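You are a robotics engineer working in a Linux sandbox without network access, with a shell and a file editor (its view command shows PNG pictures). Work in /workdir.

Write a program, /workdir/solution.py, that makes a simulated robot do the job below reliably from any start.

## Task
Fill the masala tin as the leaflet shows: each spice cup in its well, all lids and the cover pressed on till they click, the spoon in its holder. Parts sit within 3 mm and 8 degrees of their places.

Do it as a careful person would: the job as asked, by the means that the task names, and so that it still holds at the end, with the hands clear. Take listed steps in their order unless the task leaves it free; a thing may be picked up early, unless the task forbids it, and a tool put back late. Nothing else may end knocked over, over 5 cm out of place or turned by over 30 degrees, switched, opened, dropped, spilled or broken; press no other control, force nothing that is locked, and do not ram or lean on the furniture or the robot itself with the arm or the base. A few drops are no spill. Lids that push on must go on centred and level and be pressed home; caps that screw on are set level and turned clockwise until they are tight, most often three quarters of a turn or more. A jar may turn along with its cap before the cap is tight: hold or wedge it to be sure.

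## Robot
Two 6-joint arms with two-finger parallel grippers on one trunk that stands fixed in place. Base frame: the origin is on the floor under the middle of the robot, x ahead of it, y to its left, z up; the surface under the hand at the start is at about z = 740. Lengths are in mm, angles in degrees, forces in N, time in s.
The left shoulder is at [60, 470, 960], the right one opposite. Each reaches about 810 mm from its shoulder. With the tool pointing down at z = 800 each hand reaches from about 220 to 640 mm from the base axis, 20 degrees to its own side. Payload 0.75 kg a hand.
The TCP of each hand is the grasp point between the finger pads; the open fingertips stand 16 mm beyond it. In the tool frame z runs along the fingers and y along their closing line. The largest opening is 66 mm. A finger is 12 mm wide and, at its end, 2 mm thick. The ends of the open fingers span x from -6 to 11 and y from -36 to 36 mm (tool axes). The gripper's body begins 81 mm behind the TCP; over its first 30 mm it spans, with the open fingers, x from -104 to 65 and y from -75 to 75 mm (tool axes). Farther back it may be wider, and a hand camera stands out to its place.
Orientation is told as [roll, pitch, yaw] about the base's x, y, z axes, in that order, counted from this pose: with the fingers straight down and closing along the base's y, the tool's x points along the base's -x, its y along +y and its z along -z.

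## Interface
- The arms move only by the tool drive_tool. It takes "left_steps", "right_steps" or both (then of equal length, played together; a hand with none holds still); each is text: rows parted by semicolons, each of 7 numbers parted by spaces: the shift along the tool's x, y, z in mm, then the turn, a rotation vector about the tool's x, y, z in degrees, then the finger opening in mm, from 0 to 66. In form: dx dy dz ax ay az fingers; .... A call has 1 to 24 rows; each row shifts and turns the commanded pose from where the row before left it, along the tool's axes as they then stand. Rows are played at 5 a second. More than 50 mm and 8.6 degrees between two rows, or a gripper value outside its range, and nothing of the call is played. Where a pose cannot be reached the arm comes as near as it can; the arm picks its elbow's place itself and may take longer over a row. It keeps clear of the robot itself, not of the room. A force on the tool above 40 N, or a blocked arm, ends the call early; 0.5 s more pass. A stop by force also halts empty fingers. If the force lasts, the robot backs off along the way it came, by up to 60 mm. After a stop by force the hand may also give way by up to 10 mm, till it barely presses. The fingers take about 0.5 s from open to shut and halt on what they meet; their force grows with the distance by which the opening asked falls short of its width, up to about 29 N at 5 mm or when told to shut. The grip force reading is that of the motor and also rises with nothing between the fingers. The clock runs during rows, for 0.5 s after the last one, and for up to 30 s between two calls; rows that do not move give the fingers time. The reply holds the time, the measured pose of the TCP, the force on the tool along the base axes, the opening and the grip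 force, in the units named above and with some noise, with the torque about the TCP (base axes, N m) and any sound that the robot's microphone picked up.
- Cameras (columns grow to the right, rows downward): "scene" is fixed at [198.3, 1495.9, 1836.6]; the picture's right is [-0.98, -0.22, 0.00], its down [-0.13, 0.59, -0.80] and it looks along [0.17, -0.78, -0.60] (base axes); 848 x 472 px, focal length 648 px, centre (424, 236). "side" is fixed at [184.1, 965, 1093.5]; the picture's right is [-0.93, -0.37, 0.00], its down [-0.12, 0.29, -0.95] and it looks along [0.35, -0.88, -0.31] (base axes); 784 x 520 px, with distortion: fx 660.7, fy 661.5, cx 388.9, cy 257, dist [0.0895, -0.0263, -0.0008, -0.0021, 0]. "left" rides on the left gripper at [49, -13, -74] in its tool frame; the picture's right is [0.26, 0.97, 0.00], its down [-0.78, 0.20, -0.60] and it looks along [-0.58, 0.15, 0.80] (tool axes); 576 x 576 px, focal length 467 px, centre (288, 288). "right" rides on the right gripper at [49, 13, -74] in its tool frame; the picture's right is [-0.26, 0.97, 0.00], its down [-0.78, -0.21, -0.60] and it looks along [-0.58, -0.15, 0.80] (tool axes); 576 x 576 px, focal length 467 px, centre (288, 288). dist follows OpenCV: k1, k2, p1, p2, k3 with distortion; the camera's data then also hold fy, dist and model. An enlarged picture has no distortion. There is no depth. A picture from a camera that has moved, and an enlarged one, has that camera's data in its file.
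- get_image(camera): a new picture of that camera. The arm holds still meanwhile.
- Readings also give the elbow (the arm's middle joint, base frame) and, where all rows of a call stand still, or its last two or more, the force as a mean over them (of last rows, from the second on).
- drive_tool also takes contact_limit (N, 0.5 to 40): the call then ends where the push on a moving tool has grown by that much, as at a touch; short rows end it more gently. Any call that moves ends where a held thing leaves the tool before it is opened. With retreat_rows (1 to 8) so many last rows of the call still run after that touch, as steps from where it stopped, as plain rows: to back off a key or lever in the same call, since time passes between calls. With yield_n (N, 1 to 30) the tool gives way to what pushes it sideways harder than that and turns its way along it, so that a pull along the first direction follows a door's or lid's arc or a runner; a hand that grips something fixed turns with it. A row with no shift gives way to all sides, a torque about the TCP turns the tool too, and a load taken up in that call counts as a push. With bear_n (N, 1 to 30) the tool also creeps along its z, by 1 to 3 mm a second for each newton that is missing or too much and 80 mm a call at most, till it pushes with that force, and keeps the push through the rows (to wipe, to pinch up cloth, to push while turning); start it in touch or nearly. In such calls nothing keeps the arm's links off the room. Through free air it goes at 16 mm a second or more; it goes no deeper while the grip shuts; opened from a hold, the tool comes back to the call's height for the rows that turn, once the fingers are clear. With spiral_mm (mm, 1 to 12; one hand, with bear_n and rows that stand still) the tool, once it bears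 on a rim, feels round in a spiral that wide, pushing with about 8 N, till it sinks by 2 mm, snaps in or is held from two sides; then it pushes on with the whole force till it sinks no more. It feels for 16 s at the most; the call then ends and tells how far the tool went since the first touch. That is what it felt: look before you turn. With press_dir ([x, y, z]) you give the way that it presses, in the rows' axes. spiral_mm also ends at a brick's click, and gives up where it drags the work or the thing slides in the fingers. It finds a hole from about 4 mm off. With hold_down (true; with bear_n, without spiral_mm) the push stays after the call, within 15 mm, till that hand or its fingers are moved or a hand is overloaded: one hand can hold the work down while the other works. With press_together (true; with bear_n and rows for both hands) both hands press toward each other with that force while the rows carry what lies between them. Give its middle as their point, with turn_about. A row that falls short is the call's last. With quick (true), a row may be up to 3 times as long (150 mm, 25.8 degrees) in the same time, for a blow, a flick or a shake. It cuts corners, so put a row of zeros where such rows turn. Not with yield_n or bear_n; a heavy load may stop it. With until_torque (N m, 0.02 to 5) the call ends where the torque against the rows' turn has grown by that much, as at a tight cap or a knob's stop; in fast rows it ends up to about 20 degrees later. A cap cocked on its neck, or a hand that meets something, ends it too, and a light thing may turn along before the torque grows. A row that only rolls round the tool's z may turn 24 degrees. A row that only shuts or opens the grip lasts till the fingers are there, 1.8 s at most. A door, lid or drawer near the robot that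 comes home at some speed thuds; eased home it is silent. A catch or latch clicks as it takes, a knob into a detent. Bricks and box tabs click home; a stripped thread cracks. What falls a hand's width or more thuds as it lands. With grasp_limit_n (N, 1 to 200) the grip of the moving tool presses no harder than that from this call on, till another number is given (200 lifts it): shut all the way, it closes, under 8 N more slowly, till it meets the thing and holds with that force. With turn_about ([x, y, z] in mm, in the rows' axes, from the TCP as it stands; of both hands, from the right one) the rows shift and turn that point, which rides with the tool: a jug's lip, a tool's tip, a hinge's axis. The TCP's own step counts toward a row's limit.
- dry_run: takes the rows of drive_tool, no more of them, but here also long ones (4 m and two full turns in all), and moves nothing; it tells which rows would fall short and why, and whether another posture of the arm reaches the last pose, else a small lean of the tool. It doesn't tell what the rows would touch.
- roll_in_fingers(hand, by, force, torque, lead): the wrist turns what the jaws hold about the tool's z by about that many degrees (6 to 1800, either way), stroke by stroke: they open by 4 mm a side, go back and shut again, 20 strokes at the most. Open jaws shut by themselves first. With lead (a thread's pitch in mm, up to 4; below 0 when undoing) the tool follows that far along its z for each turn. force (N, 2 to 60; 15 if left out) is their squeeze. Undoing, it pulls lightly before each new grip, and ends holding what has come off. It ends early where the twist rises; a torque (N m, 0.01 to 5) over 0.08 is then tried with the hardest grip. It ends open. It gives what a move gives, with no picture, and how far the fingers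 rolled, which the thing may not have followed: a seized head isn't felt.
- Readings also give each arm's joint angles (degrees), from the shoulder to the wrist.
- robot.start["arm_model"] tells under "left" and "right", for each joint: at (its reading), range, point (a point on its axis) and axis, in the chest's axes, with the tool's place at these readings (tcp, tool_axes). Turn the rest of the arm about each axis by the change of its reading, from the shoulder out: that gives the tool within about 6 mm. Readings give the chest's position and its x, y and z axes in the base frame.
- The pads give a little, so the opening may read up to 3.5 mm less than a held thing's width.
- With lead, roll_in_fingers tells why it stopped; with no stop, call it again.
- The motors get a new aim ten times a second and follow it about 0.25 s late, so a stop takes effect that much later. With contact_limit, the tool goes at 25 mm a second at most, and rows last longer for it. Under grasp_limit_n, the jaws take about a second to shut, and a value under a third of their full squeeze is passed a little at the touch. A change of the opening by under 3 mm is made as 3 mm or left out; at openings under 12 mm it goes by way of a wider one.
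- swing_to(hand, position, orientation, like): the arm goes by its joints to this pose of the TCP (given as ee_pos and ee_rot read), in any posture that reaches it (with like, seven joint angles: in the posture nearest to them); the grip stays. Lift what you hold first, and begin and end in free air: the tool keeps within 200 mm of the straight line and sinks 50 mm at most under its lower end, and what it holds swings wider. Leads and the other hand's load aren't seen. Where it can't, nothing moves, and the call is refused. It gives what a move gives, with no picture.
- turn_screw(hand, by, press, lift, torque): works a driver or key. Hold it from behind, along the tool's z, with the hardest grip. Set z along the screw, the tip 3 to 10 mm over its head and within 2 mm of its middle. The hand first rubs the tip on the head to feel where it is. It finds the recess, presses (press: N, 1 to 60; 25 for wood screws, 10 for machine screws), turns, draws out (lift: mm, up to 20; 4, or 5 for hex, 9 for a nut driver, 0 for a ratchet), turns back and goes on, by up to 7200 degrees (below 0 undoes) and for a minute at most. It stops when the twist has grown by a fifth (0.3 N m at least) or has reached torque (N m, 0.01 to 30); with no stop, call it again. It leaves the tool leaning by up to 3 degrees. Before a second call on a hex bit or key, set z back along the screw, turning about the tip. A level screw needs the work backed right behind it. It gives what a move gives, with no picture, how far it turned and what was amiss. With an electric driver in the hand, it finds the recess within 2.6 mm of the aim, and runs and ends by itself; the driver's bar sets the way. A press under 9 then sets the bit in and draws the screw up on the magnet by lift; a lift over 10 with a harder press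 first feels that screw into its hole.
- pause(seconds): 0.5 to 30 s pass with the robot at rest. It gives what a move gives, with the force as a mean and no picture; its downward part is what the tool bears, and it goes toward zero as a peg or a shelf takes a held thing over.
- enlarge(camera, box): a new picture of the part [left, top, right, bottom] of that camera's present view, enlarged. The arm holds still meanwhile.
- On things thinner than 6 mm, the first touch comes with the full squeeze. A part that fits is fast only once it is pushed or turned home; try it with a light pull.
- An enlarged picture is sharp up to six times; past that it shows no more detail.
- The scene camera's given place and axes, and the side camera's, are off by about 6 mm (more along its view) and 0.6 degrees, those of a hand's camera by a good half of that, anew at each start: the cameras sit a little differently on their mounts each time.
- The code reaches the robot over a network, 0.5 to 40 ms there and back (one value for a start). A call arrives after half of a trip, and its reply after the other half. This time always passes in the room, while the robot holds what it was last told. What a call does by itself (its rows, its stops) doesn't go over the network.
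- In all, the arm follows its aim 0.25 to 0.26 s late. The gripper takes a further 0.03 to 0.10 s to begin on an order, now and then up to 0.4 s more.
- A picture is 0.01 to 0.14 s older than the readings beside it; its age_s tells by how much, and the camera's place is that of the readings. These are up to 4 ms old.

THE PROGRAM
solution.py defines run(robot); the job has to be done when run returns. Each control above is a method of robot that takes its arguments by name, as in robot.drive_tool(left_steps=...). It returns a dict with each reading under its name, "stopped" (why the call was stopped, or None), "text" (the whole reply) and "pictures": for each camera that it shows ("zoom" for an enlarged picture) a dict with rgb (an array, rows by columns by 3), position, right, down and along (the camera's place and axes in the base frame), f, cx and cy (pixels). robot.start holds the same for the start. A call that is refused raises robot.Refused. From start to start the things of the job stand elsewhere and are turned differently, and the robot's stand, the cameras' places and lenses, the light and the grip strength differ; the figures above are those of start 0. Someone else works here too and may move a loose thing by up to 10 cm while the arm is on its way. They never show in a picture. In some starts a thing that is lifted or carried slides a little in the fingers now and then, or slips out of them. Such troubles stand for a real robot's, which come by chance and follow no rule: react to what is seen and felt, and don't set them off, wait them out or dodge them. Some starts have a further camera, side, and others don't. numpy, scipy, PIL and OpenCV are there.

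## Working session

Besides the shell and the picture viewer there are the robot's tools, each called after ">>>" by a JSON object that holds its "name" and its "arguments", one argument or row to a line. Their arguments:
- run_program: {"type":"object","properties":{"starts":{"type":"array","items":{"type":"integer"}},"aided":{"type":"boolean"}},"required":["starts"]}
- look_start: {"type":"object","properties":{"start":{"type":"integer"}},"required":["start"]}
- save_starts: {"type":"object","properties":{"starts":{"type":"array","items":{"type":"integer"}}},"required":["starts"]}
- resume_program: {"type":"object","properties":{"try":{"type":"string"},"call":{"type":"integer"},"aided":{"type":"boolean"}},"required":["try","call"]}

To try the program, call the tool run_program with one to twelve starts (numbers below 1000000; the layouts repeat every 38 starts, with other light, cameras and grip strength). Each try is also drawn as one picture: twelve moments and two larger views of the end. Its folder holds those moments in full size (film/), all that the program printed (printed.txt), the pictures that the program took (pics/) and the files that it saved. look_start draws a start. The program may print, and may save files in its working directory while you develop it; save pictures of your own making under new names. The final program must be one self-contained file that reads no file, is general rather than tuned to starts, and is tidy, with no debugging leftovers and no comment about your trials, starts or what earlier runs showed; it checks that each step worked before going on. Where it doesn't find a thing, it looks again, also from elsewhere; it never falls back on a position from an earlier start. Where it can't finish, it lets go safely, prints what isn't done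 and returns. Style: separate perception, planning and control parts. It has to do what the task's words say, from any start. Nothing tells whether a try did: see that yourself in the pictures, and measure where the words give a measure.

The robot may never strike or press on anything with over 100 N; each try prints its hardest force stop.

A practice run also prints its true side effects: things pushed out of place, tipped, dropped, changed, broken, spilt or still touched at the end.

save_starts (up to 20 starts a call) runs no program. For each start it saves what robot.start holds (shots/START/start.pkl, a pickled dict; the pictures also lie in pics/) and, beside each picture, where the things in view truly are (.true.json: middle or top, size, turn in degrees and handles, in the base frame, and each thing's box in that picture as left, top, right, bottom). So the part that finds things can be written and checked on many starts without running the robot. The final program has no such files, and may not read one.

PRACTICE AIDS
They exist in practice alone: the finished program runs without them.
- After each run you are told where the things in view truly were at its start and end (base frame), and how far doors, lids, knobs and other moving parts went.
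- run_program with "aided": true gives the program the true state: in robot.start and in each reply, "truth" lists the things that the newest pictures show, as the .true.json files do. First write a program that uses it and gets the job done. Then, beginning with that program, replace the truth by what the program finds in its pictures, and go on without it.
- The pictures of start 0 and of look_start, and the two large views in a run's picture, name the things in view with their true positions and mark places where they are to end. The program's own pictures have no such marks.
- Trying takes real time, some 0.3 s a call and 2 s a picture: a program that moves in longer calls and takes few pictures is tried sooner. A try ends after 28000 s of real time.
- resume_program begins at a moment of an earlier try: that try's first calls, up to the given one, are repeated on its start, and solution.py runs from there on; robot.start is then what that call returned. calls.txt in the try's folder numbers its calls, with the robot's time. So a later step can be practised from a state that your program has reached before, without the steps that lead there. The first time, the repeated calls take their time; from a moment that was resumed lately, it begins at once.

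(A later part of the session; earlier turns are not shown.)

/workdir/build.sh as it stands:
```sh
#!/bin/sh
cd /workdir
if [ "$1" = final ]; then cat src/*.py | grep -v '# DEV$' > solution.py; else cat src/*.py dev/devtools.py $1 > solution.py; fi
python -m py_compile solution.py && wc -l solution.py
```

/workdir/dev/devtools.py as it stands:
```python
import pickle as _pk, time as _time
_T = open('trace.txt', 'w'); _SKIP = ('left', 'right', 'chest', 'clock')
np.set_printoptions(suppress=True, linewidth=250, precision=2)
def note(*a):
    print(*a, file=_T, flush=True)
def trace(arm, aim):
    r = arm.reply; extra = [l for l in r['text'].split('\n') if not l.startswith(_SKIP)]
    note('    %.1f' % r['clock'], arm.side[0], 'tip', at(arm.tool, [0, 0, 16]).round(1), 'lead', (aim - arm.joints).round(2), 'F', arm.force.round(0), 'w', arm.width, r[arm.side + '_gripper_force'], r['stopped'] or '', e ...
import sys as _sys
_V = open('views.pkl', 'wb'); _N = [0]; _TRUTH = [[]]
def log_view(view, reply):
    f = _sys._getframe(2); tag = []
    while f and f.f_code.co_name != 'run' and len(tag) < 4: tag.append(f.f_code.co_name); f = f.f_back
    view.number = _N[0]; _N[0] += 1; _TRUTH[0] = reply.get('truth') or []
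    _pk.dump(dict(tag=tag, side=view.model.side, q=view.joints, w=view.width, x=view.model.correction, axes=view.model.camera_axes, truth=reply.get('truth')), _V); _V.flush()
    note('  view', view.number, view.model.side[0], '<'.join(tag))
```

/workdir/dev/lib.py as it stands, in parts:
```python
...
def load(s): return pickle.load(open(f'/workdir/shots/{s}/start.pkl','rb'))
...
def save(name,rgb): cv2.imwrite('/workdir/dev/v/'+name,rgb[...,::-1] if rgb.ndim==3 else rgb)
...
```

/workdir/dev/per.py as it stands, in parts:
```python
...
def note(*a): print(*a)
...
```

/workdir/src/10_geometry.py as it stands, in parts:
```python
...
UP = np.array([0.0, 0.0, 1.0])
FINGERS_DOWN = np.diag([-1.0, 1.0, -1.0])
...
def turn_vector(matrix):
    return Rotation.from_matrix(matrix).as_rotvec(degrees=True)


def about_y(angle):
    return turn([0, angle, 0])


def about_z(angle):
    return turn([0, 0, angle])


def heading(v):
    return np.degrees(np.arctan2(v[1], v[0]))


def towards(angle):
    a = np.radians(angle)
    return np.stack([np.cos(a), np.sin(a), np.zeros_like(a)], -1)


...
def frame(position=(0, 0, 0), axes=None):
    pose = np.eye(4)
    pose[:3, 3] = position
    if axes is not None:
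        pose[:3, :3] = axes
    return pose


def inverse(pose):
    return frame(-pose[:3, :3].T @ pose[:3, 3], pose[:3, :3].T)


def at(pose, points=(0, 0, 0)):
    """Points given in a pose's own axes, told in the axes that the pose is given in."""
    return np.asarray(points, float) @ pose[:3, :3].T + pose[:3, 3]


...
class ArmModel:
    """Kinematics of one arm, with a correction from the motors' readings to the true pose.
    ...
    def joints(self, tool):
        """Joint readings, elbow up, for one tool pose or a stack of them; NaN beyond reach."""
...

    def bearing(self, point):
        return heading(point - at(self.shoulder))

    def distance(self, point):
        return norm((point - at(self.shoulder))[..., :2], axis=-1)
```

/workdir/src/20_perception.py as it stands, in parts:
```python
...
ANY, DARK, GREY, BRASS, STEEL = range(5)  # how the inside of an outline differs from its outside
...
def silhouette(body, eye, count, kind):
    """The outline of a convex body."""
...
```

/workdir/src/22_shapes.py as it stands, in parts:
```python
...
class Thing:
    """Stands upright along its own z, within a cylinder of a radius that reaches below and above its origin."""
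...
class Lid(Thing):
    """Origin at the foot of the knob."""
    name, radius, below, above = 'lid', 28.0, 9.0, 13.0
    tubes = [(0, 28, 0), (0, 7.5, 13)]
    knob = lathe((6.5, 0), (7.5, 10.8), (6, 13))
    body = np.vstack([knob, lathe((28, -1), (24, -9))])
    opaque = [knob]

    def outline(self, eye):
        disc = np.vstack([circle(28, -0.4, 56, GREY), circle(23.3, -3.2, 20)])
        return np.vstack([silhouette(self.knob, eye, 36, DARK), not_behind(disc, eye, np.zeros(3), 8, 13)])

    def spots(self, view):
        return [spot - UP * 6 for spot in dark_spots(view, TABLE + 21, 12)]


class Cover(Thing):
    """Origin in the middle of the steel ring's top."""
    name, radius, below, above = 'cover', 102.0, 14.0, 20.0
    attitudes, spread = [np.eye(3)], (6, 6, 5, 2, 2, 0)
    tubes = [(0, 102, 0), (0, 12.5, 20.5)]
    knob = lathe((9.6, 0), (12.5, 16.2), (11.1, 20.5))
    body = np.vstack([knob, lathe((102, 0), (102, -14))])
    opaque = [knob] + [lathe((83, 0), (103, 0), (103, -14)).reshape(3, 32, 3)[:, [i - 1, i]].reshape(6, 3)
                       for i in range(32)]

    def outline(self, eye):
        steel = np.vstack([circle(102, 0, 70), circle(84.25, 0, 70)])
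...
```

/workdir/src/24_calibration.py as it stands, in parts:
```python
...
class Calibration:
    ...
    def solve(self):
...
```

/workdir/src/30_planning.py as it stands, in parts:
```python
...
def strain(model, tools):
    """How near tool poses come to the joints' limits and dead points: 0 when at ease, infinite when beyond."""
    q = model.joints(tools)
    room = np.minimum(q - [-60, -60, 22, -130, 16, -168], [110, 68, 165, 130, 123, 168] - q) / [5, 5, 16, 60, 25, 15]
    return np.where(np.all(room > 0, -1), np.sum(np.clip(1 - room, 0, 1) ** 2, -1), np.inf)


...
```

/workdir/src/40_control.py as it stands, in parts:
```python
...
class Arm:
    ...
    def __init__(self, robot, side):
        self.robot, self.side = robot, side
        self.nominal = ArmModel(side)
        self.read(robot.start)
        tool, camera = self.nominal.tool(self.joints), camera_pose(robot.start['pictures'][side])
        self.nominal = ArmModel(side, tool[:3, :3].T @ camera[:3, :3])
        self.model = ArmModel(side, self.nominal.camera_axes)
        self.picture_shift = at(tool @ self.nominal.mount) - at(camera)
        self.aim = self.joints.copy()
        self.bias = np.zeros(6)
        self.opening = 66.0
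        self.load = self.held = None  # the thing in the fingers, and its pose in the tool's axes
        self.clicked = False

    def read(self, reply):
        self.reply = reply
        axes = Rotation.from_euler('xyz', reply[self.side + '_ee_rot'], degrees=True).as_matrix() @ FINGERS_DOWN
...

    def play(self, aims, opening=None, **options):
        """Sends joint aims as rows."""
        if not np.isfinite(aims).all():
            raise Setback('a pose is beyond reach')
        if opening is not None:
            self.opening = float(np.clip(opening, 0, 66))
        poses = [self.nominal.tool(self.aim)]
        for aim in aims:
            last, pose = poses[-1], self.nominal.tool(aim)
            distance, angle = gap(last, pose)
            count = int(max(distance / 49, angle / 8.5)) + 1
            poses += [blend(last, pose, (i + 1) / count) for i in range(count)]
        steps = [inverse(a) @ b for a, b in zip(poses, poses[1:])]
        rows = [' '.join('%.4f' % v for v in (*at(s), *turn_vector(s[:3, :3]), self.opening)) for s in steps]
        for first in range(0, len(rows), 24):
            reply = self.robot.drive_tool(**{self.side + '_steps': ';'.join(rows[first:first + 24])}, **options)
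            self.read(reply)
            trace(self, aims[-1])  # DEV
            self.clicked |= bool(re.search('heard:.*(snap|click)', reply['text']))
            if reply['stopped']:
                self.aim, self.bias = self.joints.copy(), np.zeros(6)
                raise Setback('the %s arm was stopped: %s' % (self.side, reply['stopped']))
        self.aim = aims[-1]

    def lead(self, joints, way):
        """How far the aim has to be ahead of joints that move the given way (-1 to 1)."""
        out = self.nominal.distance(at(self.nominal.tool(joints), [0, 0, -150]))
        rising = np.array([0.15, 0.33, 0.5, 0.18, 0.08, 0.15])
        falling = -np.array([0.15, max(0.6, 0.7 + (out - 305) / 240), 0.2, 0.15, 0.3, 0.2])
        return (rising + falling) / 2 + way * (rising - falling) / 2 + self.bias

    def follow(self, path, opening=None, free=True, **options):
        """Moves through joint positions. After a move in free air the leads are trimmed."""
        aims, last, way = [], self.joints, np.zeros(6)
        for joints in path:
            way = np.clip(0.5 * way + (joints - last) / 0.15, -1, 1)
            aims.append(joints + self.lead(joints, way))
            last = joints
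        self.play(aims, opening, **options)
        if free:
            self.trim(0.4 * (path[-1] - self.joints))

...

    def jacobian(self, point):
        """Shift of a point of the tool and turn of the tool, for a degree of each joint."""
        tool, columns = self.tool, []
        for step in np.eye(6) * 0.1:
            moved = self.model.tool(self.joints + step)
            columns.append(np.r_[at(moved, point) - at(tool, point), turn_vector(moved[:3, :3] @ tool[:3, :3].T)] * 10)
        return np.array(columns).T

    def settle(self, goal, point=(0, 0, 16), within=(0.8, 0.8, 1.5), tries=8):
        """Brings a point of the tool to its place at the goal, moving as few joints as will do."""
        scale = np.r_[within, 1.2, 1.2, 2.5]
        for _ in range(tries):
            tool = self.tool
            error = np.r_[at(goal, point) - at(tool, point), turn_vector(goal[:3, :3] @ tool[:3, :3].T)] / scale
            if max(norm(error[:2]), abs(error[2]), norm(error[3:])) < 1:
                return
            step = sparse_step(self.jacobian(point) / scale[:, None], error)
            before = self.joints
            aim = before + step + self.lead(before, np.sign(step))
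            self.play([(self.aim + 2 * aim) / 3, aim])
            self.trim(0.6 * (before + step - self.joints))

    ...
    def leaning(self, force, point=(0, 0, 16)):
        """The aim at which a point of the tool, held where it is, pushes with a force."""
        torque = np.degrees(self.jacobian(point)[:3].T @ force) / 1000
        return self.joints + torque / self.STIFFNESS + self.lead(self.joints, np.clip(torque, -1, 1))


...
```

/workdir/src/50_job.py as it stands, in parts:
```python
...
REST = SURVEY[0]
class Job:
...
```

>>> {"name": "run_program", "arguments": {
  "starts": [36],
  "aided": true
}}

```text
start 36: the program ran to its end; ended at 106 s after 49 calls; force stops 0; side effects: none; picture: runs/014_start36/film.png
truly, at the start (base frame, mm): round spice tin middle [484.0, 10.0, 772.0], turned -89.0 degrees; cardamom cup middle [422.0, 442.0, 766.0], turned -81.0 degrees; turmeric cup middle [329.0, 230.0, 766.0], turned -90.0 degrees; chilli cup middle [326.0, 504.0, 758.0], turned -82.0 degrees; rock salt cup middle [597.0, 466.0, 762.0], turned -73.0 degrees; mustard seed cup middle [410.0, 219.0, 766.0], turned 102.0 degrees; rose petal cup middle [329.0, 315.0, 766.0], turned -90.0 degrees; cumin cup middle [505.0, 432.0, 766.0], turned -11.0 degrees; brass spice spoon middle [581.0, 230.0, 787.0], turned -90.0 degrees; clear cup lid middle [497.0, 315.0, 759.0], turned 90.0 degrees; clear cup lid middle [527.0, 180.0, 758.0], turned -13.0 degrees; clear cup lid middle [633.0, 369.0, 756.0], turned -25.0 degrees; clear cup lid middle [693.0, 258.0, 751.0], turned 7.0 degrees; clear cup lid middle [457.0, -150.0, 759.0], turned -179.0 degrees; clear cup lid middle [329.0, -275.0, 759.0], turned 90.0 degrees; clear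 cup lid middle [287.0, -422.0, 755.0], turned 44.0 degrees
truly, at the end (base frame, mm): round spice tin middle [484.0, 10.0, 772.0], turned -89.0 degrees; cardamom cup middle [422.0, 442.0, 766.0], turned -81.0 degrees; turmeric cup middle [329.0, 230.0, 766.0], turned -90.0 degrees; chilli cup middle [326.0, 504.0, 758.0], turned -82.0 degrees; rock salt cup middle [597.0, 466.0, 762.0], turned -73.0 degrees; mustard seed cup middle [410.0, 219.0, 766.0], turned 102.0 degrees; rose petal cup middle [329.0, 315.0, 766.0], turned -90.0 degrees; cumin cup middle [505.0, 432.0, 766.0], turned -11.0 degrees; brass spice spoon middle [581.0, 230.0, 787.0], turned -90.0 degrees; clear cup lid middle [497.0, 315.0, 759.0], turned 90.0 degrees; clear cup lid middle [527.0, 180.0, 758.0], turned -13.0 degrees; clear cup lid middle [633.0, 369.0, 756.0], turned -25.0 degrees; clear cup lid middle [693.0, 258.0, 751.0], turned 7.0 degrees; clear cup lid middle [457.0, -150.0, 759.0], turned -179.0 degrees; clear cup lid middle [329.0, -275.0, 759.0], turned 90.0 degrees; clear cup lid middle [287.0, -422.0, 755.0], turned 44.0 degrees
[368.4, 278.0, 1002.1] [0.5, 0.6, 0.0]
1 [ 0.1  -0.25 -0.69 -0.47  0.04  0.05]  -1 [ 0.33  0.45  0.19 -0.01  0.27  0.17]  
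1 [ 0.15 -1.77 -0.21 -0.81 -0.37  0.11]  -1 [ 0.01 -0.24  0.89 -0.07 -0.44 -0.04]  
1 [ 0.19 -2.14  0.01 -0.96 -0.79  0.05]  -1 [ 0.2   0.12  0.22 -0.6   0.16 -0.02]  
1 [-0.27 -1.08 -0.29  0.35 -0.15 -0.61]  -1 [-0.04  0.43  0.27  0.56  0.26 -0.46]  
1 [-0.12 -1.14 -0.46 -1.25 -0.02  0.67]  -1 [ 0.    0.21  0.19 -0.68  0.3   0.7 ]  
52.0 52.8  0.1
right_joint angles: [54.9, 29.8, 0.0, 60.5, 0.1, 90.6, 54.6]
right_elbow: [175.0, -305.9, 1191.0]
chest position: [0.2, 0.1, 959.7]
chest axes: [[1.0, 0.0, 0.0], [0.0, 1.0, 0.0], [0.0, 0.0, 1.0]]
[ 0.06 -0.29  0.   -0.06  0.1   0.3 ]
1 [-0.08 -1.06 -0.74 -0.21 -0.3  -0.05]  -1 [ 0.14  0.   -0.14  0.31  0.44  0.27]  
1 [ 0.05 -2.1  -0.94 -0.3  -0.11  0.02]  -1 [ 0.24 -0.25 -0.48  0.06  0.34  0.26]  
1 [-0.13 -2.25 -0.47  0.19 -0.21 -0.3 ]  -1 [ 0.15 -0.67 -0.07  0.19 -0.21  0.01]  
1 [-0.21 -1.52 -0.5   0.08 -0.32 -0.29]  -1 [ 0.04  0.06 -0.1   0.33  0.33 -0.24]  
1 [-0.1  -1.34 -0.7  -0.27 -0.28  0.02]  -1 [ 0.03  0.07 -0.14  0.3   0.08 -0.13]
```

```bash
cd /workdir && python - <<'E'
import re
p='src/40_control.py'; s=open(p).read()
s=s.replace('''        self.clicked = False

    def read(''','''        self.clicked = False
        self.anchored = False

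    def read(''')
s=s.replace('''    def play(self, aims''','''    def anchor(self):
        """Rows only add to the commanded pose, so it is set outright at first and after a stop."""
        if not self.anchored:
            tool = self.nominal.tool(self.aim)
            angles = Rotation.from_matrix(tool[:3, :3] @ FINGERS_DOWN).as_euler('xyz', degrees=True)
            self.read(self.robot.swing_to(hand=self.side, position=at(tool).tolist(), orientation=angles.tolist(),
                                          like=list(self.reply[self.side + '_joint angles'])))
            self.anchored = True

    def play(self, aims''')
s=s.replace("self.aim, self.bias = self.joints.copy(), np.zeros(6)\n                raise","self.aim, self.anchored = self.joints.copy(), False\n                raise")
open(p,'w').write(s)
E
cat > dev/exp3.py <<'E'

def run(robot):
    job = Job(robot); D = []; rnd = np.random.default_rng(int(robot.start['left_ee_pos'][0] * 10))
    for arm in job.arms: arm.anchor()
    def go(arm, t):
        n = int(np.abs(t - arm.joints).max() / 4) + 2
        arm.follow(np.linspace(arm.joints, t, n)[1:], free=False)
    for arm in job.arms[::-1]: go(arm, REST)
    for k, arm in enumerate(job.arms):
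        n = 0
        while n < 16:
            tool = frame(at(arm.nominal.shoulder) + rnd.uniform(280, 690) * towards(rnd.uniform(-15, 50) * arm.nominal.sign) + UP * rnd.uniform(-75, -40), about_z(rnd.uniform(0, 360)) @ about_y(rnd.uniform(-30, 30)) @ FINGERS_DOWN)
            if tool[0, 3] > 520 + 200 * (abs(tool[1, 3]) > 450) or not strain(arm.nominal, tool) < 0.5: continue
            n += 1
            go(arm, arm.nominal.joints(tool))
            for j in range(4):
                d = rnd.choice([-1, 1], 6) * rnd.uniform(1.0, 2.0, 6) if j % 2 == 0 else -d
                q0 = arm.joints
                arm.follow(q0 + d * np.array([.3, .6, .9, 1])[:, None], free=False)
                q1 = arm.joints
                if j == 3: arm.play([arm.aim] * 3)
                D.append(np.r_[k, q0, q1, arm.aim, arm.joints])
        go(arm, REST)
    np.save('lead.npy', D)
E
./build.sh dev/exp3.py
```

```text
1624 solution.py
```

>>> {"name": "run_program", "arguments": {
  "starts": [36,3,10],
  "aided": true
}}

```text
start 36: the program ran to its end; ended at 434 s after 219 calls; force stops 0; side effects: none; picture: runs/015_start36/film.png
truly, at the start (base frame, mm): round spice tin middle [484.0, 10.0, 772.0], turned -89.0 degrees; cardamom cup middle [422.0, 442.0, 766.0], turned -81.0 degrees; turmeric cup middle [329.0, 230.0, 766.0], turned -90.0 degrees; chilli cup middle [326.0, 504.0, 758.0], turned -82.0 degrees; rock salt cup middle [597.0, 466.0, 762.0], turned -73.0 degrees; mustard seed cup middle [410.0, 219.0, 766.0], turned 102.0 degrees; rose petal cup middle [329.0, 315.0, 766.0], turned -90.0 degrees; cumin cup middle [505.0, 432.0, 766.0], turned -11.0 degrees; brass spice spoon middle [581.0, 230.0, 787.0], turned -90.0 degrees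; clear cup lid middle [497.0, 315.0, 759.0], turned 90.0 degrees; clear cup lid middle [527.0, 180.0, 758.0], turned -13.0 degrees; clear cup lid middle [633.0, 369.0, 756.0], turned -25.0 degrees; clear cup lid middle [693.0, 258.0, 751.0], turned 7.0 degrees; clear cup lid middle [457.0, -150.0, 759.0], turned -179.0 degrees; clear cup lid middle [329.0, -275.0, 759.0], turned 90.0 degrees; clear cup lid middle [287.0, -422.0, 755.0], turned 44.0 degrees
truly, at the end (base frame, mm): round spice tin middle [484.0, 10.0, 772.0], turned -89.0 degrees; cardamom cup middle [422.0, 442.0, 766.0], turned -81.0 degrees; turmeric cup middle [329.0, 230.0, 766.0], turned -90.0 degrees; chilli cup middle [326.0, 504.0, 758.0], turned -82.0 degrees; rock salt cup middle [597.0, 466.0, 762.0], turned -73.0 degrees; mustard seed cup middle [410.0, 219.0, 766.0], turned 102.0 degrees; rose petal cup middle [329.0, 315.0, 766.0], turned -90.0 degrees; cumin cup middle [505.0, 432.0, 766.0], turned -11.0 degrees; brass spice spoon middle [581.0, 230.0, 787.0], turned -90.0 degrees; clear cup lid middle [497.0, 315.0, 759.0], turned 90.0 degrees; clear cup lid middle [527.0, 180.0, 758.0], turned -13.0 degrees; clear cup lid middle [633.0, 369.0, 756.0], turned -25.0 degrees; clear cup lid middle [693.0, 258.0, 751.0], turned 7.0 degrees; clear cup lid middle [457.0, -150.0, 759.0], turned -179.0 degrees; clear cup lid middle [329.0, -275.0, 759.0], turned 90.0 degrees; clear cup lid middle [287.0, -422.0, 755.0], turned 44.0 degrees

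start 3: the program ran to its end; ended at 420 s after 217 calls; force stops 0; side effects: none; picture: runs/015_start3/film.png
truly, at the start (base frame, mm): round spice tin middle [502.0, 99.0, 772.0], turned -174.0 degrees; cardamom cup middle [450.0, 408.0, 766.0], turned 147.0 degrees; turmeric cup middle [340.0, 272.0, 766.0], turned 104.0 degrees; chilli cup middle [424.0, 509.0, 763.0], turned 98.0 degrees; rock salt cup middle [329.0, 450.0, 766.0], turned -90.0 degrees; mustard seed cup middle [413.0, 280.0, 766.0], turned -90.0 degrees; rose petal cup middle [329.0, 365.0, 766.0], turned -90.0 degrees; cumin cup middle [319.0, 557.0, 758.0], turned 74.0 degrees; brass spice spoon middle [581.0, 280.0, 787.0], turned -90.0 degrees; clear cup lid middle [528.0, 555.0, 751.0], turned 150.0 degrees; clear cup lid middle [500.0, 314.0, 759.0], turned -13.0 degrees; clear cup lid middle [607.0, 453.0, 759.0], turned 111.0 degrees; clear cup lid middle [744.0, 329.0, 751.0], turned 168.0 degrees; clear cup lid middle [418.0, -94.0, 757.0], turned -164.0 degrees; clear cup lid middle [319.0, -226.0, 759.0], turned 86.0 degrees; clear cup lid middle [325.0, -331.0, 759.0], turned -157.0 degrees
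truly, at the end (base frame, mm): round spice tin middle [502.0, 99.0, 772.0], turned -174.0 degrees; cardamom cup middle [450.0, 408.0, 766.0], turned 147.0 degrees; turmeric cup middle [340.0, 272.0, 766.0], turned 104.0 degrees; chilli cup middle [424.0, 509.0, 763.0], turned 98.0 degrees; rock salt cup middle [329.0, 450.0, 766.0], turned -90.0 degrees; mustard seed cup middle [413.0, 280.0, 766.0], turned -90.0 degrees; rose petal cup middle [329.0, 365.0, 766.0], turned -90.0 degrees; cumin cup middle [319.0, 557.0, 758.0], turned 74.0 degrees; brass spice spoon middle [581.0, 280.0, 787.0], turned -90.0 degrees; clear cup lid middle [528.0, 555.0, 751.0], turned 150.0 degrees; clear cup lid middle [500.0, 314.0, 759.0], turned -13.0 degrees; clear cup lid middle [607.0, 453.0, 759.0], turned 111.0 degrees; clear cup lid middle [744.0, 329.0, 751.0], turned 168.0 degrees; clear cup lid middle [418.0, -94.0, 757.0], turned -164.0 degrees; clear cup lid middle [319.0, -226.0, 759.0], turned 86.0 degrees; clear cup lid middle [325.0, -331.0, 759.0], turned -157.0 degrees

start 10: the program ran to its end; ended at 435 s after 219 calls; force stops 0; side effects: none; picture: runs/015_start10/film.png
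truly, at the start (base frame, mm): round spice tin middle [514.0, 26.0, 772.0], turned 104.0 degrees; cardamom cup middle [413.0, 315.0, 766.0], turned -90.0 degrees; turmeric cup middle [299.0, 239.0, 766.0], turned 114.0 degrees; chilli cup middle [544.0, 492.0, 758.0], turned -125.0 degrees; rock salt cup middle [321.0, 430.0, 766.0], turned 17.0 degrees; mustard seed cup middle [383.0, 220.0, 766.0], turned 1.0 degrees; rose petal cup middle [329.0, 315.0, 766.0], turned -90.0 degrees; cumin cup middle [437.0, 407.0, 766.0], turned 24.0 degrees; brass spice spoon middle [581.0, 230.0, 787.0], turned -90.0 degrees; clear cup lid middle [497.0, 315.0, 759.0], turned 90.0 degrees; clear cup lid middle [497.0, 230.0, 759.0], turned 90.0 degrees; clear cup lid middle [694.0, 338.0, 751.0], turned 98.0 degrees; clear cup lid middle [706.0, 425.0, 751.0], turned 99.0 degrees; clear cup lid middle [329.0, -275.0, 759.0], turned 90.0 degrees; clear cup lid middle [299.0, -413.0, 757.0], turned 94.0 degrees; spice tin cover middle [519.0, -342.0, 765.0], turned 49.0 degrees
truly, at the end (base frame, mm): round spice tin middle [514.0, 26.0, 772.0], turned 104.0 degrees; cardamom cup middle [413.0, 315.0, 766.0], turned -90.0 degrees; turmeric cup middle [299.0, 239.0, 766.0], turned 114.0 degrees; chilli cup middle [544.0, 492.0, 758.0], turned -125.0 degrees; rock salt cup middle [321.0, 430.0, 766.0], turned 17.0 degrees; mustard seed cup middle [383.0, 220.0, 766.0], turned 1.0 degrees; rose petal cup middle [329.0, 315.0, 766.0], turned -90.0 degrees; cumin cup middle [437.0, 407.0, 766.0], turned 24.0 degrees; brass spice spoon middle [581.0, 230.0, 787.0], turned -90.0 degrees; clear cup lid middle [497.0, 315.0, 759.0], turned 90.0 degrees; clear cup lid middle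 [497.0, 230.0, 759.0], turned 90.0 degrees; clear cup lid middle [694.0, 338.0, 751.0], turned 98.0 degrees; clear cup lid middle [706.0, 425.0, 751.0], turned 99.0 degrees; clear cup lid middle [285.0, -176.0, 758.0], turned -98.0 degrees; clear cup lid middle [329.0, -275.0, 759.0], turned 90.0 degrees; clear cup lid middle [299.0, -413.0, 757.0], turned 94.0 degrees
```

```bash
cd /workdir/dev && cat > t.py <<'E'
from per import *
for s in (36,3,10):
    D=np.load('/workdir/runs/015_start%d/lead.npy'%s)
    for k,side in enumerate(('left','right')):
        d=D[D[:,0]==k]; q0,q1,aim,q2=d[:,1:7],d[:,7:13],d[:,13:19],d[:,19:25]; way=np.sign(q1-q0); m=ArmModel(side)
        out=np.array([m.distance(at(m.tool(q),[0,0,-150])) for q in q1]); u=(out-480)/200; txt=''
        for j in range(6):
            A=np.c_[u*0+1,way[:,j]] if j!=1 else np.c_[u*0+1,way[:,j],u,u*way[:,j]]
            c=np.linalg.lstsq(A,(aim-q1)[:,j],rcond=None)[0]; txt+='%s %.2f | '%(c.round(2),np.std(A@c-(aim-q1)[:,j]))
        print(s,side[0],txt,'creep',np.mean(((q2-q1)*way)[3::4],0).round(2))
E
python t.py
```

```text
36 l [-0.01  0.18] 0.08 | [-1.19  0.82 -0.51  0.31] 0.14 | [-0.4   0.32] 0.28 | [-0.05  0.16] 0.16 | [0.12 0.17] 0.22 | [-0.06  0.15] 0.18 |  creep [0.01 0.03 0.02 0.01 0.04 0.03]
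36 r [0.01 0.18] 0.12 | [-1.03  0.84 -0.39  0.31] 0.10 | [-0.57  0.38] 0.16 | [-0.09  0.17] 0.14 | [0.2  0.21] 0.19 | [0.06 0.15] 0.19 |  creep [0.01 0.03 0.04 0.01 0.02 0.02]
3 l [0.02 0.17] 0.09 | [-1.15  0.88 -0.48  0.32] 0.13 | [-0.51  0.39] 0.17 | [0.01 0.2 ] 0.16 | [0.24 0.2 ] 0.22 | [0.03 0.14] 0.19 |  creep [ 0.02  0.03  0.05  0.03  0.02 -0.  ]
3 r [-0.01  0.17] 0.09 | [-1.13  0.81 -0.52  0.3 ] 0.11 | [-0.41  0.42] 0.16 | [-0.02  0.18] 0.14 | [0.09 0.24] 0.17 | [0.06 0.1 ] 0.20 |  creep [0.01 0.02 0.03 0.03 0.03 0.03]
10 l [0.08 0.11] 0.09 | [-1.13  0.82 -0.63  0.28] 0.13 | [-0.37  0.4 ] 0.25 | [0.03 0.17] 0.18 | [-0.08  0.18] 0.20 | [0.07 0.09] 0.18 |  creep [-0.    0.03  0.05  0.01  0.04  0.01]
10 r [0.15 0.17] 0.13 | [-0.94  0.83 -0.56  0.33] 0.18 | [-0.48  0.29] 0.24 | [0.06 0.21] 0.18 | [-0.07  0.21] 0.25 | [-0.1   0.14] 0.19 |  creep [0.02 0.07 0.05 0.01 0.09 0.04]
```

```bash
cd /workdir/dev && cat > t.py <<'E'
from per import *
def jac(m,q,p):
    t=m.tool(q); return np.array([np.r_[at(m.tool(q+s),p)-at(t,p),turn_vector(m.tool(q+s)[:3,:3]@t[:3,:3].T)]*10 for s in np.eye(6)*.1]).T
rows=[]
for si,s in enumerate((36,3,10)):
    for d in np.load('/workdir/runs/015_start%d/lead.npy'%s):
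        k=int(d[0]); m=ArmModel(('left','right')[k]); q0,q1,aim=d[1:7],d[7:13],d[13:19]
        g=jac(m,q1,[10,0,-130])[2]; J=jac(m,q1,at(inverse(m.tool(q1)),[400,-300*m.sign,1000]))
        rows.append((si*2+k,np.sign(q1-q0),g,np.linalg.inv(J),aim-q1,q1))
for useE in (0,1,2):
    A=[];b=[]
    for a,w,g,Ji,l,q in rows:
        X=np.zeros((6,24+36)); X[:,:6]=np.eye(6); X[:,6:12]=np.diag(g); X[:,12:18]=np.diag(w); X[:,18:24]=np.diag(w*abs(g))
        if useE: X[:,24+6*a:30+6*a]=Ji if useE==1 else np.eye(6)
        A.append(X); b.append(l)
    A=np.vstack(A); b=np.concatenate(b); c=np.linalg.solve(A.T@A+.003*np.eye(60),A.T@b)
    print(useE,(A@c-b).reshape(-1,6).std(0)); np.set_printoptions(precision=3); print(c.reshape(-1,6)[:10 if useE==1 else 4])
E
python t.py
```

```text
0 [0.12 0.17 0.23 0.16 0.24 0.2 ]
[[ 0.039  0.097 -0.301 -0.011  0.06   0.01 ]
 [ 0.     0.143  0.037  0.232  0.229 -0.573]
 [ 0.161  0.114  0.723  0.178  0.208  0.139]
 [ 0.     0.086 -0.081  0.001 -0.04  -1.48 ]]
1 [0.103 0.131 0.197 0.152 0.198 0.188]
[[ 0.015  0.266 -0.279  0.047 -0.075  0.021]
 [ 0.     0.164  0.007  0.275  0.199 -0.492]
 [ 0.161  0.119  0.726  0.178  0.209  0.145]
 [ 0.     0.085 -0.082 -0.    -0.043 -2.353]
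 [ 0.127  0.335  1.357  0.053 -0.121 -0.087]
 [ 0.85   0.04   1.115 -0.098 -0.052 -0.036]
 [ 0.409 -0.169  1.462  0.023 -0.031  0.035]
 [ 0.209 -0.188  0.615 -0.06   0.01  -0.026]
 [-0.19  -0.239  0.035  0.059 -0.022 -0.118]
 [ 0.478  0.961 -0.214  0.024 -0.088  0.243]]
2 [0.105 0.142 0.216 0.152 0.206 0.191]
[[ 0.033  0.109 -0.137 -0.009  0.054  0.008]
 [ 0.     0.147  0.069  0.227  0.194 -0.348]
 [ 0.161  0.113  0.717  0.178  0.208  0.138]
 [ 0.     0.086 -0.08  -0.    -0.039 -1.303]]
```

```bash
cd /workdir && cat > dev/ed.py <<'E'
def edit(name, *pairs):
    import glob
    p = glob.glob('/workdir/src/%s*' % name)[0]; s = open(p).read()
    for a, b in zip(pairs[::2], pairs[1::2]):
        if isinstance(a, tuple):
            i = s.index(a[0]); j = s.index(a[1], i + len(a[0])) if a[1] else len(s); assert s.count(a[0]) == 1, a
            s = s[:i] + b + s[j:]
        else:
            assert s.count(a) == 1, (s.count(a), a)
            s = s.replace(a, b)
    open(p, 'w').write(s)
E
cd dev && python - <<'E'
from ed import edit
edit('40',
'''        self.aim = self.joints.copy()
        self.bias''','''        self.aim = None
        self.bias''',
'''        self.anchored = False

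    def read''','''
    def read''',
('    def anchor(self):','    def play('),'''    def anchor(self):
        """Rows only add to the commanded pose, so it is set outright at first and after a stop."""
        aim = self.joints + self.lead(self.joints, 0)
        tool = self.nominal.tool(aim)
        angles = Rotation.from_matrix(tool[:3, :3] @ FINGERS_DOWN).as_euler('xyz', degrees=True)
        try:
            self.read(self.robot.swing_to(hand=self.side, position=at(tool).tolist(), orientation=angles.tolist(),
                                          like=list(self.reply[self.side + '_joint angles'])))
            self.aim = aim
        except self.robot.Refused as e:
            note('ANCHOR REFUSED', e)  # DEV
            self.aim = self.joints

''',
'''        if opening is not None:
            self.opening''','''        if self.aim is None:
            self.anchor()
        if opening is not None:
            self.opening''',
"self.aim, self.anchored = self.joints.copy(), False\n","self.anchor()\n",
('        out = self.nominal.distance(at(self.nominal.tool(joints)','    def follow'),'''        lever = self.model.jacobian(joints, (10, 0, -130))[2]
        sag = [0, 0.1, -0.3, 0, 0.06, 0] + lever * [0, 0.143, 0.037, 0.23, 0.23, 0]
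        friction = [0.16, 0.11, 0.72, 0.18, 0.19, 0.13] + np.abs(lever) * [0, 0.086, -0.08, 0, 0, 0]
        return sag + way * friction + self.bias

''',
('    def jacobian(self, point):','    def settle'),'',
'self.jacobian(point) / scale','self.model.jacobian(self.joints, point) / scale',
'self.jacobian(point)[:3]','self.model.jacobian(self.joints, point)[:3]',
"self.aim = None\n        self.bias = np.zeros(6)\n","self.bias = np.zeros(6)\n",
"        self.clicked = False\n\n","        self.clicked = False\n        self.anchor()\n\n",
"        if self.aim is None:\n            self.anchor()\n","")
edit('10','    def bearing(self, point):\n        return heading(point - at(self.shoulder))\n','''    def jacobian(self, joints, point):
        """Shift of a point of the tool and turn of the tool, for a degree of each joint."""
        tool, moved = self.tool(joints), np.array([self.tool(joints + step) for step in np.eye(6) / 10])
        return 10 * np.c_[(moved - tool)[:, :3] @ [*point, 1], turn_vector(moved[:, :3, :3] @ tool[:3, :3].T)].T
''')
edit('22','''    opaque = [knob]

    def outline(self, eye):
        disc''','''    opaque = [knob]
    over_steel = False  # there the clear disc hardly shows

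    def lifted(self):
        self.over_steel = False

    def seated(self):
        self.over_steel = True

    @property
    def attitudes(self):
        return [np.eye(3)] if self.over_steel else Thing.attitudes

    @property
    def spread(self):
        return (4, 4, 1, 2, 2, 0) if self.over_steel else Thing.spread

    def outline(self, eye):
        if self.over_steel:
            return silhouette(self.knob, eye, 36, DARK)
        disc''')
E
cd .. && grep -n "bearing" src/*.py; ./build.sh
```

```text
1614 solution.py
```

>>> {"name": "run_program", "arguments": {
  "starts": [36,10],
  "aided": true
}}

```text
start 36: the program ran to its end; ended at 693 s after 511 calls; force stops 8, the hardest at 40 N; side effects: db cover is still touched; picture: runs/016_start36/film.png
truly, at the start (base frame, mm): round spice tin middle [484.0, 10.0, 772.0], turned -89.0 degrees; cardamom cup middle [422.0, 442.0, 766.0], turned -81.0 degrees; turmeric cup middle [329.0, 230.0, 766.0], turned -90.0 degrees; chilli cup middle [326.0, 504.0, 758.0], turned -82.0 degrees; rock salt cup middle [597.0, 466.0, 762.0], turned -73.0 degrees; mustard seed cup middle [410.0, 219.0, 766.0], turned 102.0 degrees; rose petal cup middle [329.0, 315.0, 766.0], turned -90.0 degrees; cumin cup middle [505.0, 432.0, 766.0], turned -11.0 degrees; brass spice spoon middle [581.0, 230.0, 787.0], turned -90.0 degrees; clear cup lid middle [497.0, 315.0, 759.0], turned 90.0 degrees; clear cup lid middle [527.0, 180.0, 758.0], turned -13.0 degrees; clear cup lid middle [633.0, 369.0, 756.0], turned -25.0 degrees; clear cup lid middle [693.0, 258.0, 751.0], turned 7.0 degrees; clear cup lid middle [457.0, -150.0, 759.0], turned -179.0 degrees; clear cup lid middle [329.0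, -275.0, 759.0], turned 90.0 degrees; clear cup lid middle [287.0, -422.0, 755.0], turned 44.0 degrees
truly, at the end (base frame, mm): round spice tin middle [425.0, -37.0, 775.0], turned -42.0 degrees; cardamom cup middle [416.0, -29.0, 765.0], turned -139.0 degrees; turmeric cup middle [476.0, -41.0, 765.0], turned 38.0 degrees; chilli cup middle [457.0, 17.0, 765.0], turned 133.0 degrees; rock salt cup middle [396.0, 29.0, 765.0], turned -180.0 degrees; mustard seed cup middle [356.0, -17.0, 765.0], turned 20.0 degrees; rose petal cup middle [375.0, -75.0, 765.0], turned -46.0 degrees; cumin cup middle [435.0, -87.0, 765.0], turned 70.0 degrees; brass spice spoon middle [581.0, 230.0, 787.0], turned -90.0 degrees; clear cup lid middle [375.0, -75.0, 788.0], turned 138.0 degrees; clear cup lid middle [356.0, -17.0, 788.0], turned -95.0 degrees; clear cup lid middle [416.0, -29.0, 788.0], turned -61.0 degrees; clear cup lid middle [396.0, 29.0, 788.0], turned 164.0 degrees; clear cup lid middle [435.0, -87.0, 788.0], turned -151.0 degrees; clear cup lid middle [476.0, -41.0, 788.0], turned 96.0 degrees; clear cup lid middle [457.0, 17.0, 788.0], turned -38.0 degrees
setback: the cover is not home
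setback: the tin is not where it was
setback: the right arm was stopped: stopped in row 4 (right hand): the force on the tool passed its limit at 40 N (the readings are from after the stop); the commanded pose is now the measured one
setback: the right arm was stopped: stopped in row 4 (right hand): the force on the tool passed its limit at 40 N (the readings are from after the stop); the commanded pose is now the measured one
setback: the right arm was stopped: stopped in row 5 (right hand): the force on the tool passed its limit at 40 N (the readings are from after the stop); the commanded pose is now the measured one
Giving up: the right arm was stopped: stopped in row 5 (right hand): the force on the tool passed its limit at 40 N (the readings are from after the stop); the commanded pose is now the measured one
setback: the right arm was stopped: stopped in row 5 (right hand): the force on the tool passed its limit at 40 N (the readings are from after the stop); the commanded pose is now the measured one
setback: the right arm was stopped: stopped in row 5 (right hand): the force on the tool passed its limit at 40 N (the readings are from after the stop); the commanded pose is now the measured one
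setback: the right arm was stopped: stopped in row 5 (right hand): the force on the tool passed its limit at 40 N (the readings are from after the stop); the commanded pose is now the measured one
setback: the right arm was stopped: stopped in row 5 (right hand): the force on the tool passed its limit at 40 N (the readings are from after the stop); the commanded pose is now the measured one
setback: the right arm was stopped: stopped in row 5 (right hand): the force on the tool passed its limit at 40 N (the readings are from after the stop); the commanded pose is now the measured one
Giving up: the right arm was stopped: stopped in row 5 (right hand): the force on the tool passed its limit at 40 N (the readings are from after the stop); the commanded pose is now the measured one
Not done: cover, spoon

start 10: the program ran to its end; ended at 710 s after 513 calls; force stops 0; side effects: none; picture: runs/016_start10/film.png
truly, at the start (base frame, mm): round spice tin middle [514.0, 26.0, 772.0], turned 104.0 degrees; cardamom cup middle [413.0, 315.0, 766.0], turned -90.0 degrees; turmeric cup middle [299.0, 239.0, 766.0], turned 114.0 degrees; chilli cup middle [544.0, 492.0, 758.0], turned -125.0 degrees; rock salt cup middle [321.0, 430.0, 766.0], turned 17.0 degrees; mustard seed cup middle [383.0, 220.0, 766.0], turned 1.0 degrees; rose petal cup middle [329.0, 315.0, 766.0], turned -90.0 degrees; cumin cup middle [437.0, 407.0, 766.0], turned 24.0 degrees; brass spice spoon middle [581.0, 230.0, 787.0], turned -90.0 degrees; clear cup lid middle [497.0, 315.0, 759.0], turned 90.0 degrees; clear cup lid middle [497.0, 230.0, 759.0], turned 90.0 degrees; clear cup lid middle [694.0, 338.0, 751.0], turned 98.0 degrees; clear cup lid middle [706.0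, 425.0, 751.0], turned 99.0 degrees; clear cup lid middle [329.0, -275.0, 759.0], turned 90.0 degrees; clear cup lid middle [299.0, -413.0, 757.0], turned 94.0 degrees; spice tin cover middle [519.0, -342.0, 765.0], turned 49.0 degrees
truly, at the end (base frame, mm): round spice tin middle [345.0, 42.0, 772.0], turned 103.0 degrees; cardamom cup middle [348.0, 29.0, 762.0], turned -86.0 degrees; turmeric cup middle [305.0, 73.0, 762.0], turned 112.0 degrees; chilli cup middle [288.0, 15.0, 762.0], turned 95.0 degrees; rock salt cup middle [329.0, -30.0, 762.0], turned 152.0 degrees; mustard seed cup middle [390.0, -15.0, 762.0], turned 133.0 degrees; rose petal cup middle [408.0, 44.0, 762.0], turned 105.0 degrees; cumin cup middle [365.0, 88.0, 762.0], turned -54.0 degrees; brass spice spoon middle [321.0, 143.0, 787.0], turned 102.0 degrees; clear cup lid middle [365.0, 88.0, 785.0], turned 36.0 degrees; clear cup lid middle [348.0, 29.0, 785.0], turned 87.0 degrees; clear cup lid middle [408.0, 44.0, 785.0], turned 85.0 degrees; clear cup lid middle [305.0, 73.0, 785.0], turned -176.0 degrees; clear cup lid middle [288.0, 15.0, 785.0], turned -123.0 degrees; clear cup lid middle [329.0, -30.0, 785.0], turned 129.0 degrees; clear cup lid middle [390.0, -15.0, 785.0], turned -81.0 degrees
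setback: the rock salt cup is no longer under the hand
setback: the cover is not home
setback: the tin is not where it was
The tin is filled and closed.
```

```bash
cd /workdir/dev && awk '/===== cover/{f=1} f' ../runs/016_start10/trace.txt | awk '/SETBACK/{exit} 1' | cut -c1-140; awk '/===== cover/{f=1} f' ../runs/016_start36/trace.txt | awk '/SETBACK/{exit} 1' | tail -15 | cut -c1-140;  awk '/===== spoon/{f=1} f' ../runs/016_start10/trace.txt | grep -v " tip " | cut -c1-140; grep confirm ../runs/016_start10/trace.txt
```

```text
===== cover 0
tin place [350.44  27.23 739.43] [346.  24. 740.] 46.74559775878551 43.38533472985186 530.8536943352426 570.3442255172968
    622.6 r tip [ 472.4 -352.3  904.4] lead [ 0.02 -1.53  0.01 -0.52 -0.19  0.4 ] F [ 9.  4. -1.] w 66.0 0.1  
  view 138 r look_at<inspect<try_to_install<persist
  locate cover (np.float64(0.87), array([ 522.03, -343.81,  763.5 ]), np.float64(0.6))
pick cover right 0.09 [ 15.64  37.05  90.85   0.32  48.01 -19.87] lean -4
    625.0 r tip [ 522.9 -341.8  840.7] lead [-0.09  0.1  -1.3  -0.01  0.01  0.32] F [-7. -2.  0.] w 49.9 0.1  
    626.5 r tip [ 523.5 -342.2  792.6] lead [ 0.16 -0.15 -0.23 -0.25 -0.53  0.17] F [-1.  0.  3.] w 49.9 0.0  
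  view 139 r pick<try_to_install<persist<install
  before grip 0.75 0.43 [-0.87 -0.29  1.14] 0.8
    628.2 r tip [ 523.5 -342.7  767.1] lead [ 0.16 -0.21 -0.2  -0.11 -0.55 -0.14] F [-0.  0.  3.] w 49.9 0.1  
    629.1 r tip [ 524.4 -342.3  767. ] lead [ 0.19 -0.21 -0.23 -0.27 -0.24  0.3 ] F [2. 0. 5.] w 23.0 32.9  
    630.9 r tip [ 524.5 -342.3  790.3] lead [ 0.1  -1.89 -0.94 -0.09  0.31  0.03] F [ 4. -1. -8.] w 23.0 33.3  
    632.0 r tip [ 523.8 -342.2  812.8] lead [ 0.06 -2.03 -0.94 -0.1   0.04  0.02] F [ 1.  0. -7.] w 23.0 33.4  
  view 140 r check_load<pick<try_to_install<persist
  in hand 0.2 0.79 0.28 [ 3.62  0.   18.96] [ 3.38  0.13 18.01] [-0.01 -0.22  0.  ]
place cover [0.05] [12]
    635.7 r tip [347.   31.9 857.6] lead [-0.05 -0.2  -1.04  0.08  0.08 -0.34] F [ -8. -14.  -3.] w 23.0 32.7  
  view 141 r check_load<hover<set_down<try_to_install
  in hand 0.72 0.74 0.28 [ 3.38  0.13 18.01] [ 3.54  0.17 17.56] [-0.02  0.19 -0.  ]
  tin 0.68 0.34 [350.97  27.08 740.29] 103.6 0.6
  hover 17 [  3.08  -1.19 -32.15] 0.3
    637.3 r tip [349.8  31.2 826. ] lead [-0.24 -0.02 -0.75  0.12  0.06 -0.49] F [-0.  1.  2.] w 23.0 32.5  
  view 142 r check_load<hover<set_down<try_to_install
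  in hand 0.73 0.74 0.28 [ 3.37  0.13 17.99] [ 3.46  0.18 17.72] [-0.    0.13  0.  ]
  tin 0.63 0.27 [351.16  26.97 740.27] 103.3 0.4
  hover 17 [ 0.16 -0.75 -0.58] 0.1
    638.3 r tip [349.5  29.4 825.4] lead [-0.09 -1.25 -0.71 -0.1  -0.19 -0.17] F [-0. -3. -3.] w 23.0 33.1  
    639.2 r tip [350.7  31.5 825.5] lead [-0.07 -1.22 -0.73  0.01 -0.12  0.04] F [ 3.  3. -1.] w 23.0 33.1  
    640.1 r tip [350.7  31.5 825.5] lead [-0.08 -1.21 -0.74  0.02  0.45 -0.13] F [ 4.  6. -3.] w 23.0 33.2  
    641.0 r tip [349.1  28.9 823.2] lead [-0.06 -1.23 -1.14 -0.    0.33 -0.19] F [-4. -6. -4.] w 23.0 32.8  
    642.0 r tip [350.8  31.6 827. ] lead [-0.08 -1.16 -1.09  0.03  0.2  -0.1 ] F [-5. -7. -4.] w 23.0 32.8  
    642.9 r tip [349.9  29.8 822.6] lead [-0.05 -1.22 -1.04  0.01  0.62 -0.18] F [ 4.  6. -4.] w 23.0 33.0  
    643.8 r tip [348.9  29.4 824.7] lead [-0.05 -2.19 -1.25  0.08  0.19 -0.11] F [ 5. 10. -5.] w 23.0 32.8  
    644.7 r tip [349.8  31.3 825.3] lead [-0.07 -1.25 -1.04 -0.06  0.06 -0.15] F [-0. -1. -4.] w 23.0 33.2  
    646.6 r tip [350.   30.5 811.4] lead [-0.08 -0.21 -0.76 -0.02 -0.19 -0.43] F [ -5. -10.   1.] w 23.0 32.9  
  lowered [0.07 0.08 2.94] [-5.3 -9.6  0.8]
  view 143 r set_down<try_to_install<persist<install
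    647.8 r tip [350.4  30.6 810.9] lead [-0.07  0.78 -0.3  -0.04  0.45 -0.16] F [-2. -4. 10.] w 23.0 32.9  
    648.9 r tip [350.   30.2 809.9] lead [-0.09  1.7  -0.2  -0.14  0.59 -0.15] F [ 4.  9. 18.] w 23.0 32.8  ['heard: snap']
    649.8 r tip [349.8  30.4 809.9] lead [-0.09 -1.26 -1.06 -0.06  0.24 -0.07] F [ 1.  1. -4.] w 23.0 32.5  
    650.7 r tip [350.2  30.6 810.7] lead [-0.06 -1.31 -0.8  -0.06  0.03 -0.05] F [-0.  1. -2.] w 45.1 0.0  
    652.2 r tip [350.7  32.4 845.3] lead [-0.07 -2.08 -0.78 -0.17  0.1   0.18] F [ 0.  1. -5.] w 45.1 0.0  
    654.0 r tip [366.4 -25.  940.6] lead [-0.21 -1.61 -0.82 -0.4   0.37 -0.47] F [ 7. 10. -1.] w 66.0 0.1  
  view 144 r look_at<inspect<try_to_install<persist
  locate cover (np.float64(0.86), array([350.69,  28.63, 806.88]), np.float64(0.6))
  tin 0.47 0.85 [351.3   27.23 741.31] 103.2 0.2
  tin again None
    646.8 r tip [353.3  25.9 825.5] lead [ 0.04 -0.43 -0.63 -0.08  0.04  0.1 ] F [-0. -1.  0.] w 22.7 32.8  
    647.8 r tip [352.3  26.1 825.1] lead [ 0.02 -0.16 -1.05  0.21  0.36  0.15] F [1. 1. 2.] w 22.7 33.1  
    649.7 r tip [352.2  26.4 810.6] lead [ 0.02 -0.11 -0.61 -0.07 -0.1   0.3 ] F [-1. -2.  7.] w 22.7 32.9  
  lowered [-0.01  0.7   3.01] [-0.7 -2.   6.6]
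  view 133 r set_down<try_to_install<persist<install
    651.0 r tip [352.1  26.4 810.4] lead [0.02 0.68 0.12 0.04 0.07 0.12] F [-4. -6. 11.] w 22.7 33.1  
    652.1 r tip [351.6  26.1 809.5] lead [ 0.04  1.56  0.23 -0.08  0.25  0.26] F [ 2.  5. 19.] w 22.7 33.1  ['heard: snap']
    653.1 r tip [351.6  25.9 809.7] lead [ 0.04 -1.18 -1.    0.03  0.28  0.15] F [ 2.  1. -0.] w 22.7 32.8  
    654.0 r tip [351.2  26.1 809.8] lead [ 0.03 -1.2  -0.95 -0.07  0.23  0.07] F [2. 4. 0.] w 44.6 0.1  
    655.6 r tip [351.6  25.8 839.5] lead [ 0.1  -2.25 -1.22 -0.05  0.44  0.26] F [ 2.  1. -4.] w 44.6 0.1  
    657.1 r tip [320.2  21.1 943.6] lead [-0.08 -1.82 -0.65  0.32 -0.01 -0.01] F [ 7. 12.  2.] w 65.9 0.0  
  view 134 r look_at<inspect<try_to_install<persist
  locate cover (np.float64(0.83), array([349.94,  26.52, 806.68]), np.float64(0.6))
  tin 0.43 0.88 [349.88  26.26 739.46] -89.0 0.3
  tin again None
===== spoon 0
tin place [351.5   27.11 741.02] [346.  24. 740.] 47.51835266025295 43.40296520170452 530.8536943352426 570.3442255172968
  view 146 l look_at<inspect<try_to_install<persist
  locate spoon (np.float64(0.62), array([586.17, 225.5 , 744.81]), np.float64(1.0))
pick spoon left 0.45 [ 23.91  55.28  47.53   2.02  77.15 113.61] lean 4
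  view 147 l pick<try_to_install<persist<install
  before grip 0.65 1.0 [-1.09  3.66  0.96] 1.4
  view 148 l check_load<pick<try_to_install<persist
  in hand 0.19 0.55 0.62 [-1.96 -0.   71.84] [-6.22  0.54 70.74] [ 1.02  3.42 -0.  ]
place spoon [0.29] [0]
  view 149 l check_load<hover<set_down<try_to_install
  in hand 0.41 0.51 0.61 [-6.22  0.54 70.74] [-6.83  0.66 70.25] [-0.42  1.18  0.  ]
  tin 0.62 0.22 [351.42  27.26 740.49] 103.5 0.2
  hover 37 [ -0.31   0.67 -58.16] 0.7
  view 150 l check_load<hover<set_down<try_to_install
  in hand 0.31 0.39 0.58 [-6.23  0.51 70.75] [-7.65  0.87 70.19] [-0.38  1.52  0.  ]
  tin 0.47 0.18 [351.45  26.74 739.75] 103.6 0.3
  tin again None
SETBACK the tin is not where it was
  view 151 l look_at<find_tin<try_to_install<persist
  tin 0.69 0.67 [350.88  27.18 740.49] 103.3 0.2
place spoon [0.17] [0]
  view 152 l check_load<hover<set_down<try_to_install
  in hand 0.35 0.49 0.59 [-6.24  0.5  70.74] [-7.84  1.   69.92] [-0.67  2.07  0.  ]
  tin 0.62 0.23 [351.76  27.21 740.55] 103.5 0.2
  hover 37 [ -1.94   0.49 -60.3 ] 2.5
  view 153 l check_load<hover<set_down<try_to_install
  in hand 0.42 0.43 0.59 [-7.84  1.   69.92] [-8.08  1.25 70.25] [-0.19  0.04 -0.  ]
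  tin 0.51 0.17 [351.27  26.93 739.46] 103.4 0.3
  hover 37 [-0.93 -0.3  -0.4 ] 0.3
  lowered [ 2.42 -4.32  2.48] [ 2.3 -2.6  5.3]
  view 154 l set_down<try_to_install<persist<install
  view 155 l look_at<inspect<try_to_install<persist
  locate spoon (np.float64(0.65), array([325.36, 137.44, 745.01]), np.float64(0.4))
  tin 0.52 0.97 [351.29  26.34 740.79] 103.0 0.1
confirm spoon [-1.9   0.31  0.06] 0.4 2.1 False
confirm cardamom cup [-0.82  0.22  0.38] 0.2 103.2 False
confirm rock salt cup [0.17 0.89 0.41] 0.1 103.2 False
confirm chilli cup [ 0.12 -0.01  0.05] 0.5 103.2 False
confirm turmeric cup [-0.76  0.36  0.25] 0.4 103.2 False
confirm cumin cup [ 0.11 -0.09  0.48] 0.2 103.2 False
confirm rose petal cup [0.48 0.46 0.17] 0.5 103.2 False
confirm mustard cup [0.69 0.15 0.13] 0.1 103.2 False
confirm lid [-0.14 -0.37 -0.09] 0.2 103.2 True
confirm lid [-0.02 -0.18 -0.17] 0.5 103.3 True
confirm lid [-0.39 -0.2  -0.36] 0.2 103.5 True
confirm lid [ 0.1  -0.38 -0.37] 0.2 103.3 True
confirm lid [-0.41  0.18  0.19] 0.1 103.3 True
confirm lid [-0.4  -1.07  0.21] 0.0 103.3 True
confirm lid [-0.42 -0.45  0.56] 0.5 103.3 True
confirm cover [ 0.94 -0.19 -0.2 ] 0.6 103.3 True
confirm spoon [-1.9   0.31  0.06] 0.4 2.1 False
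```

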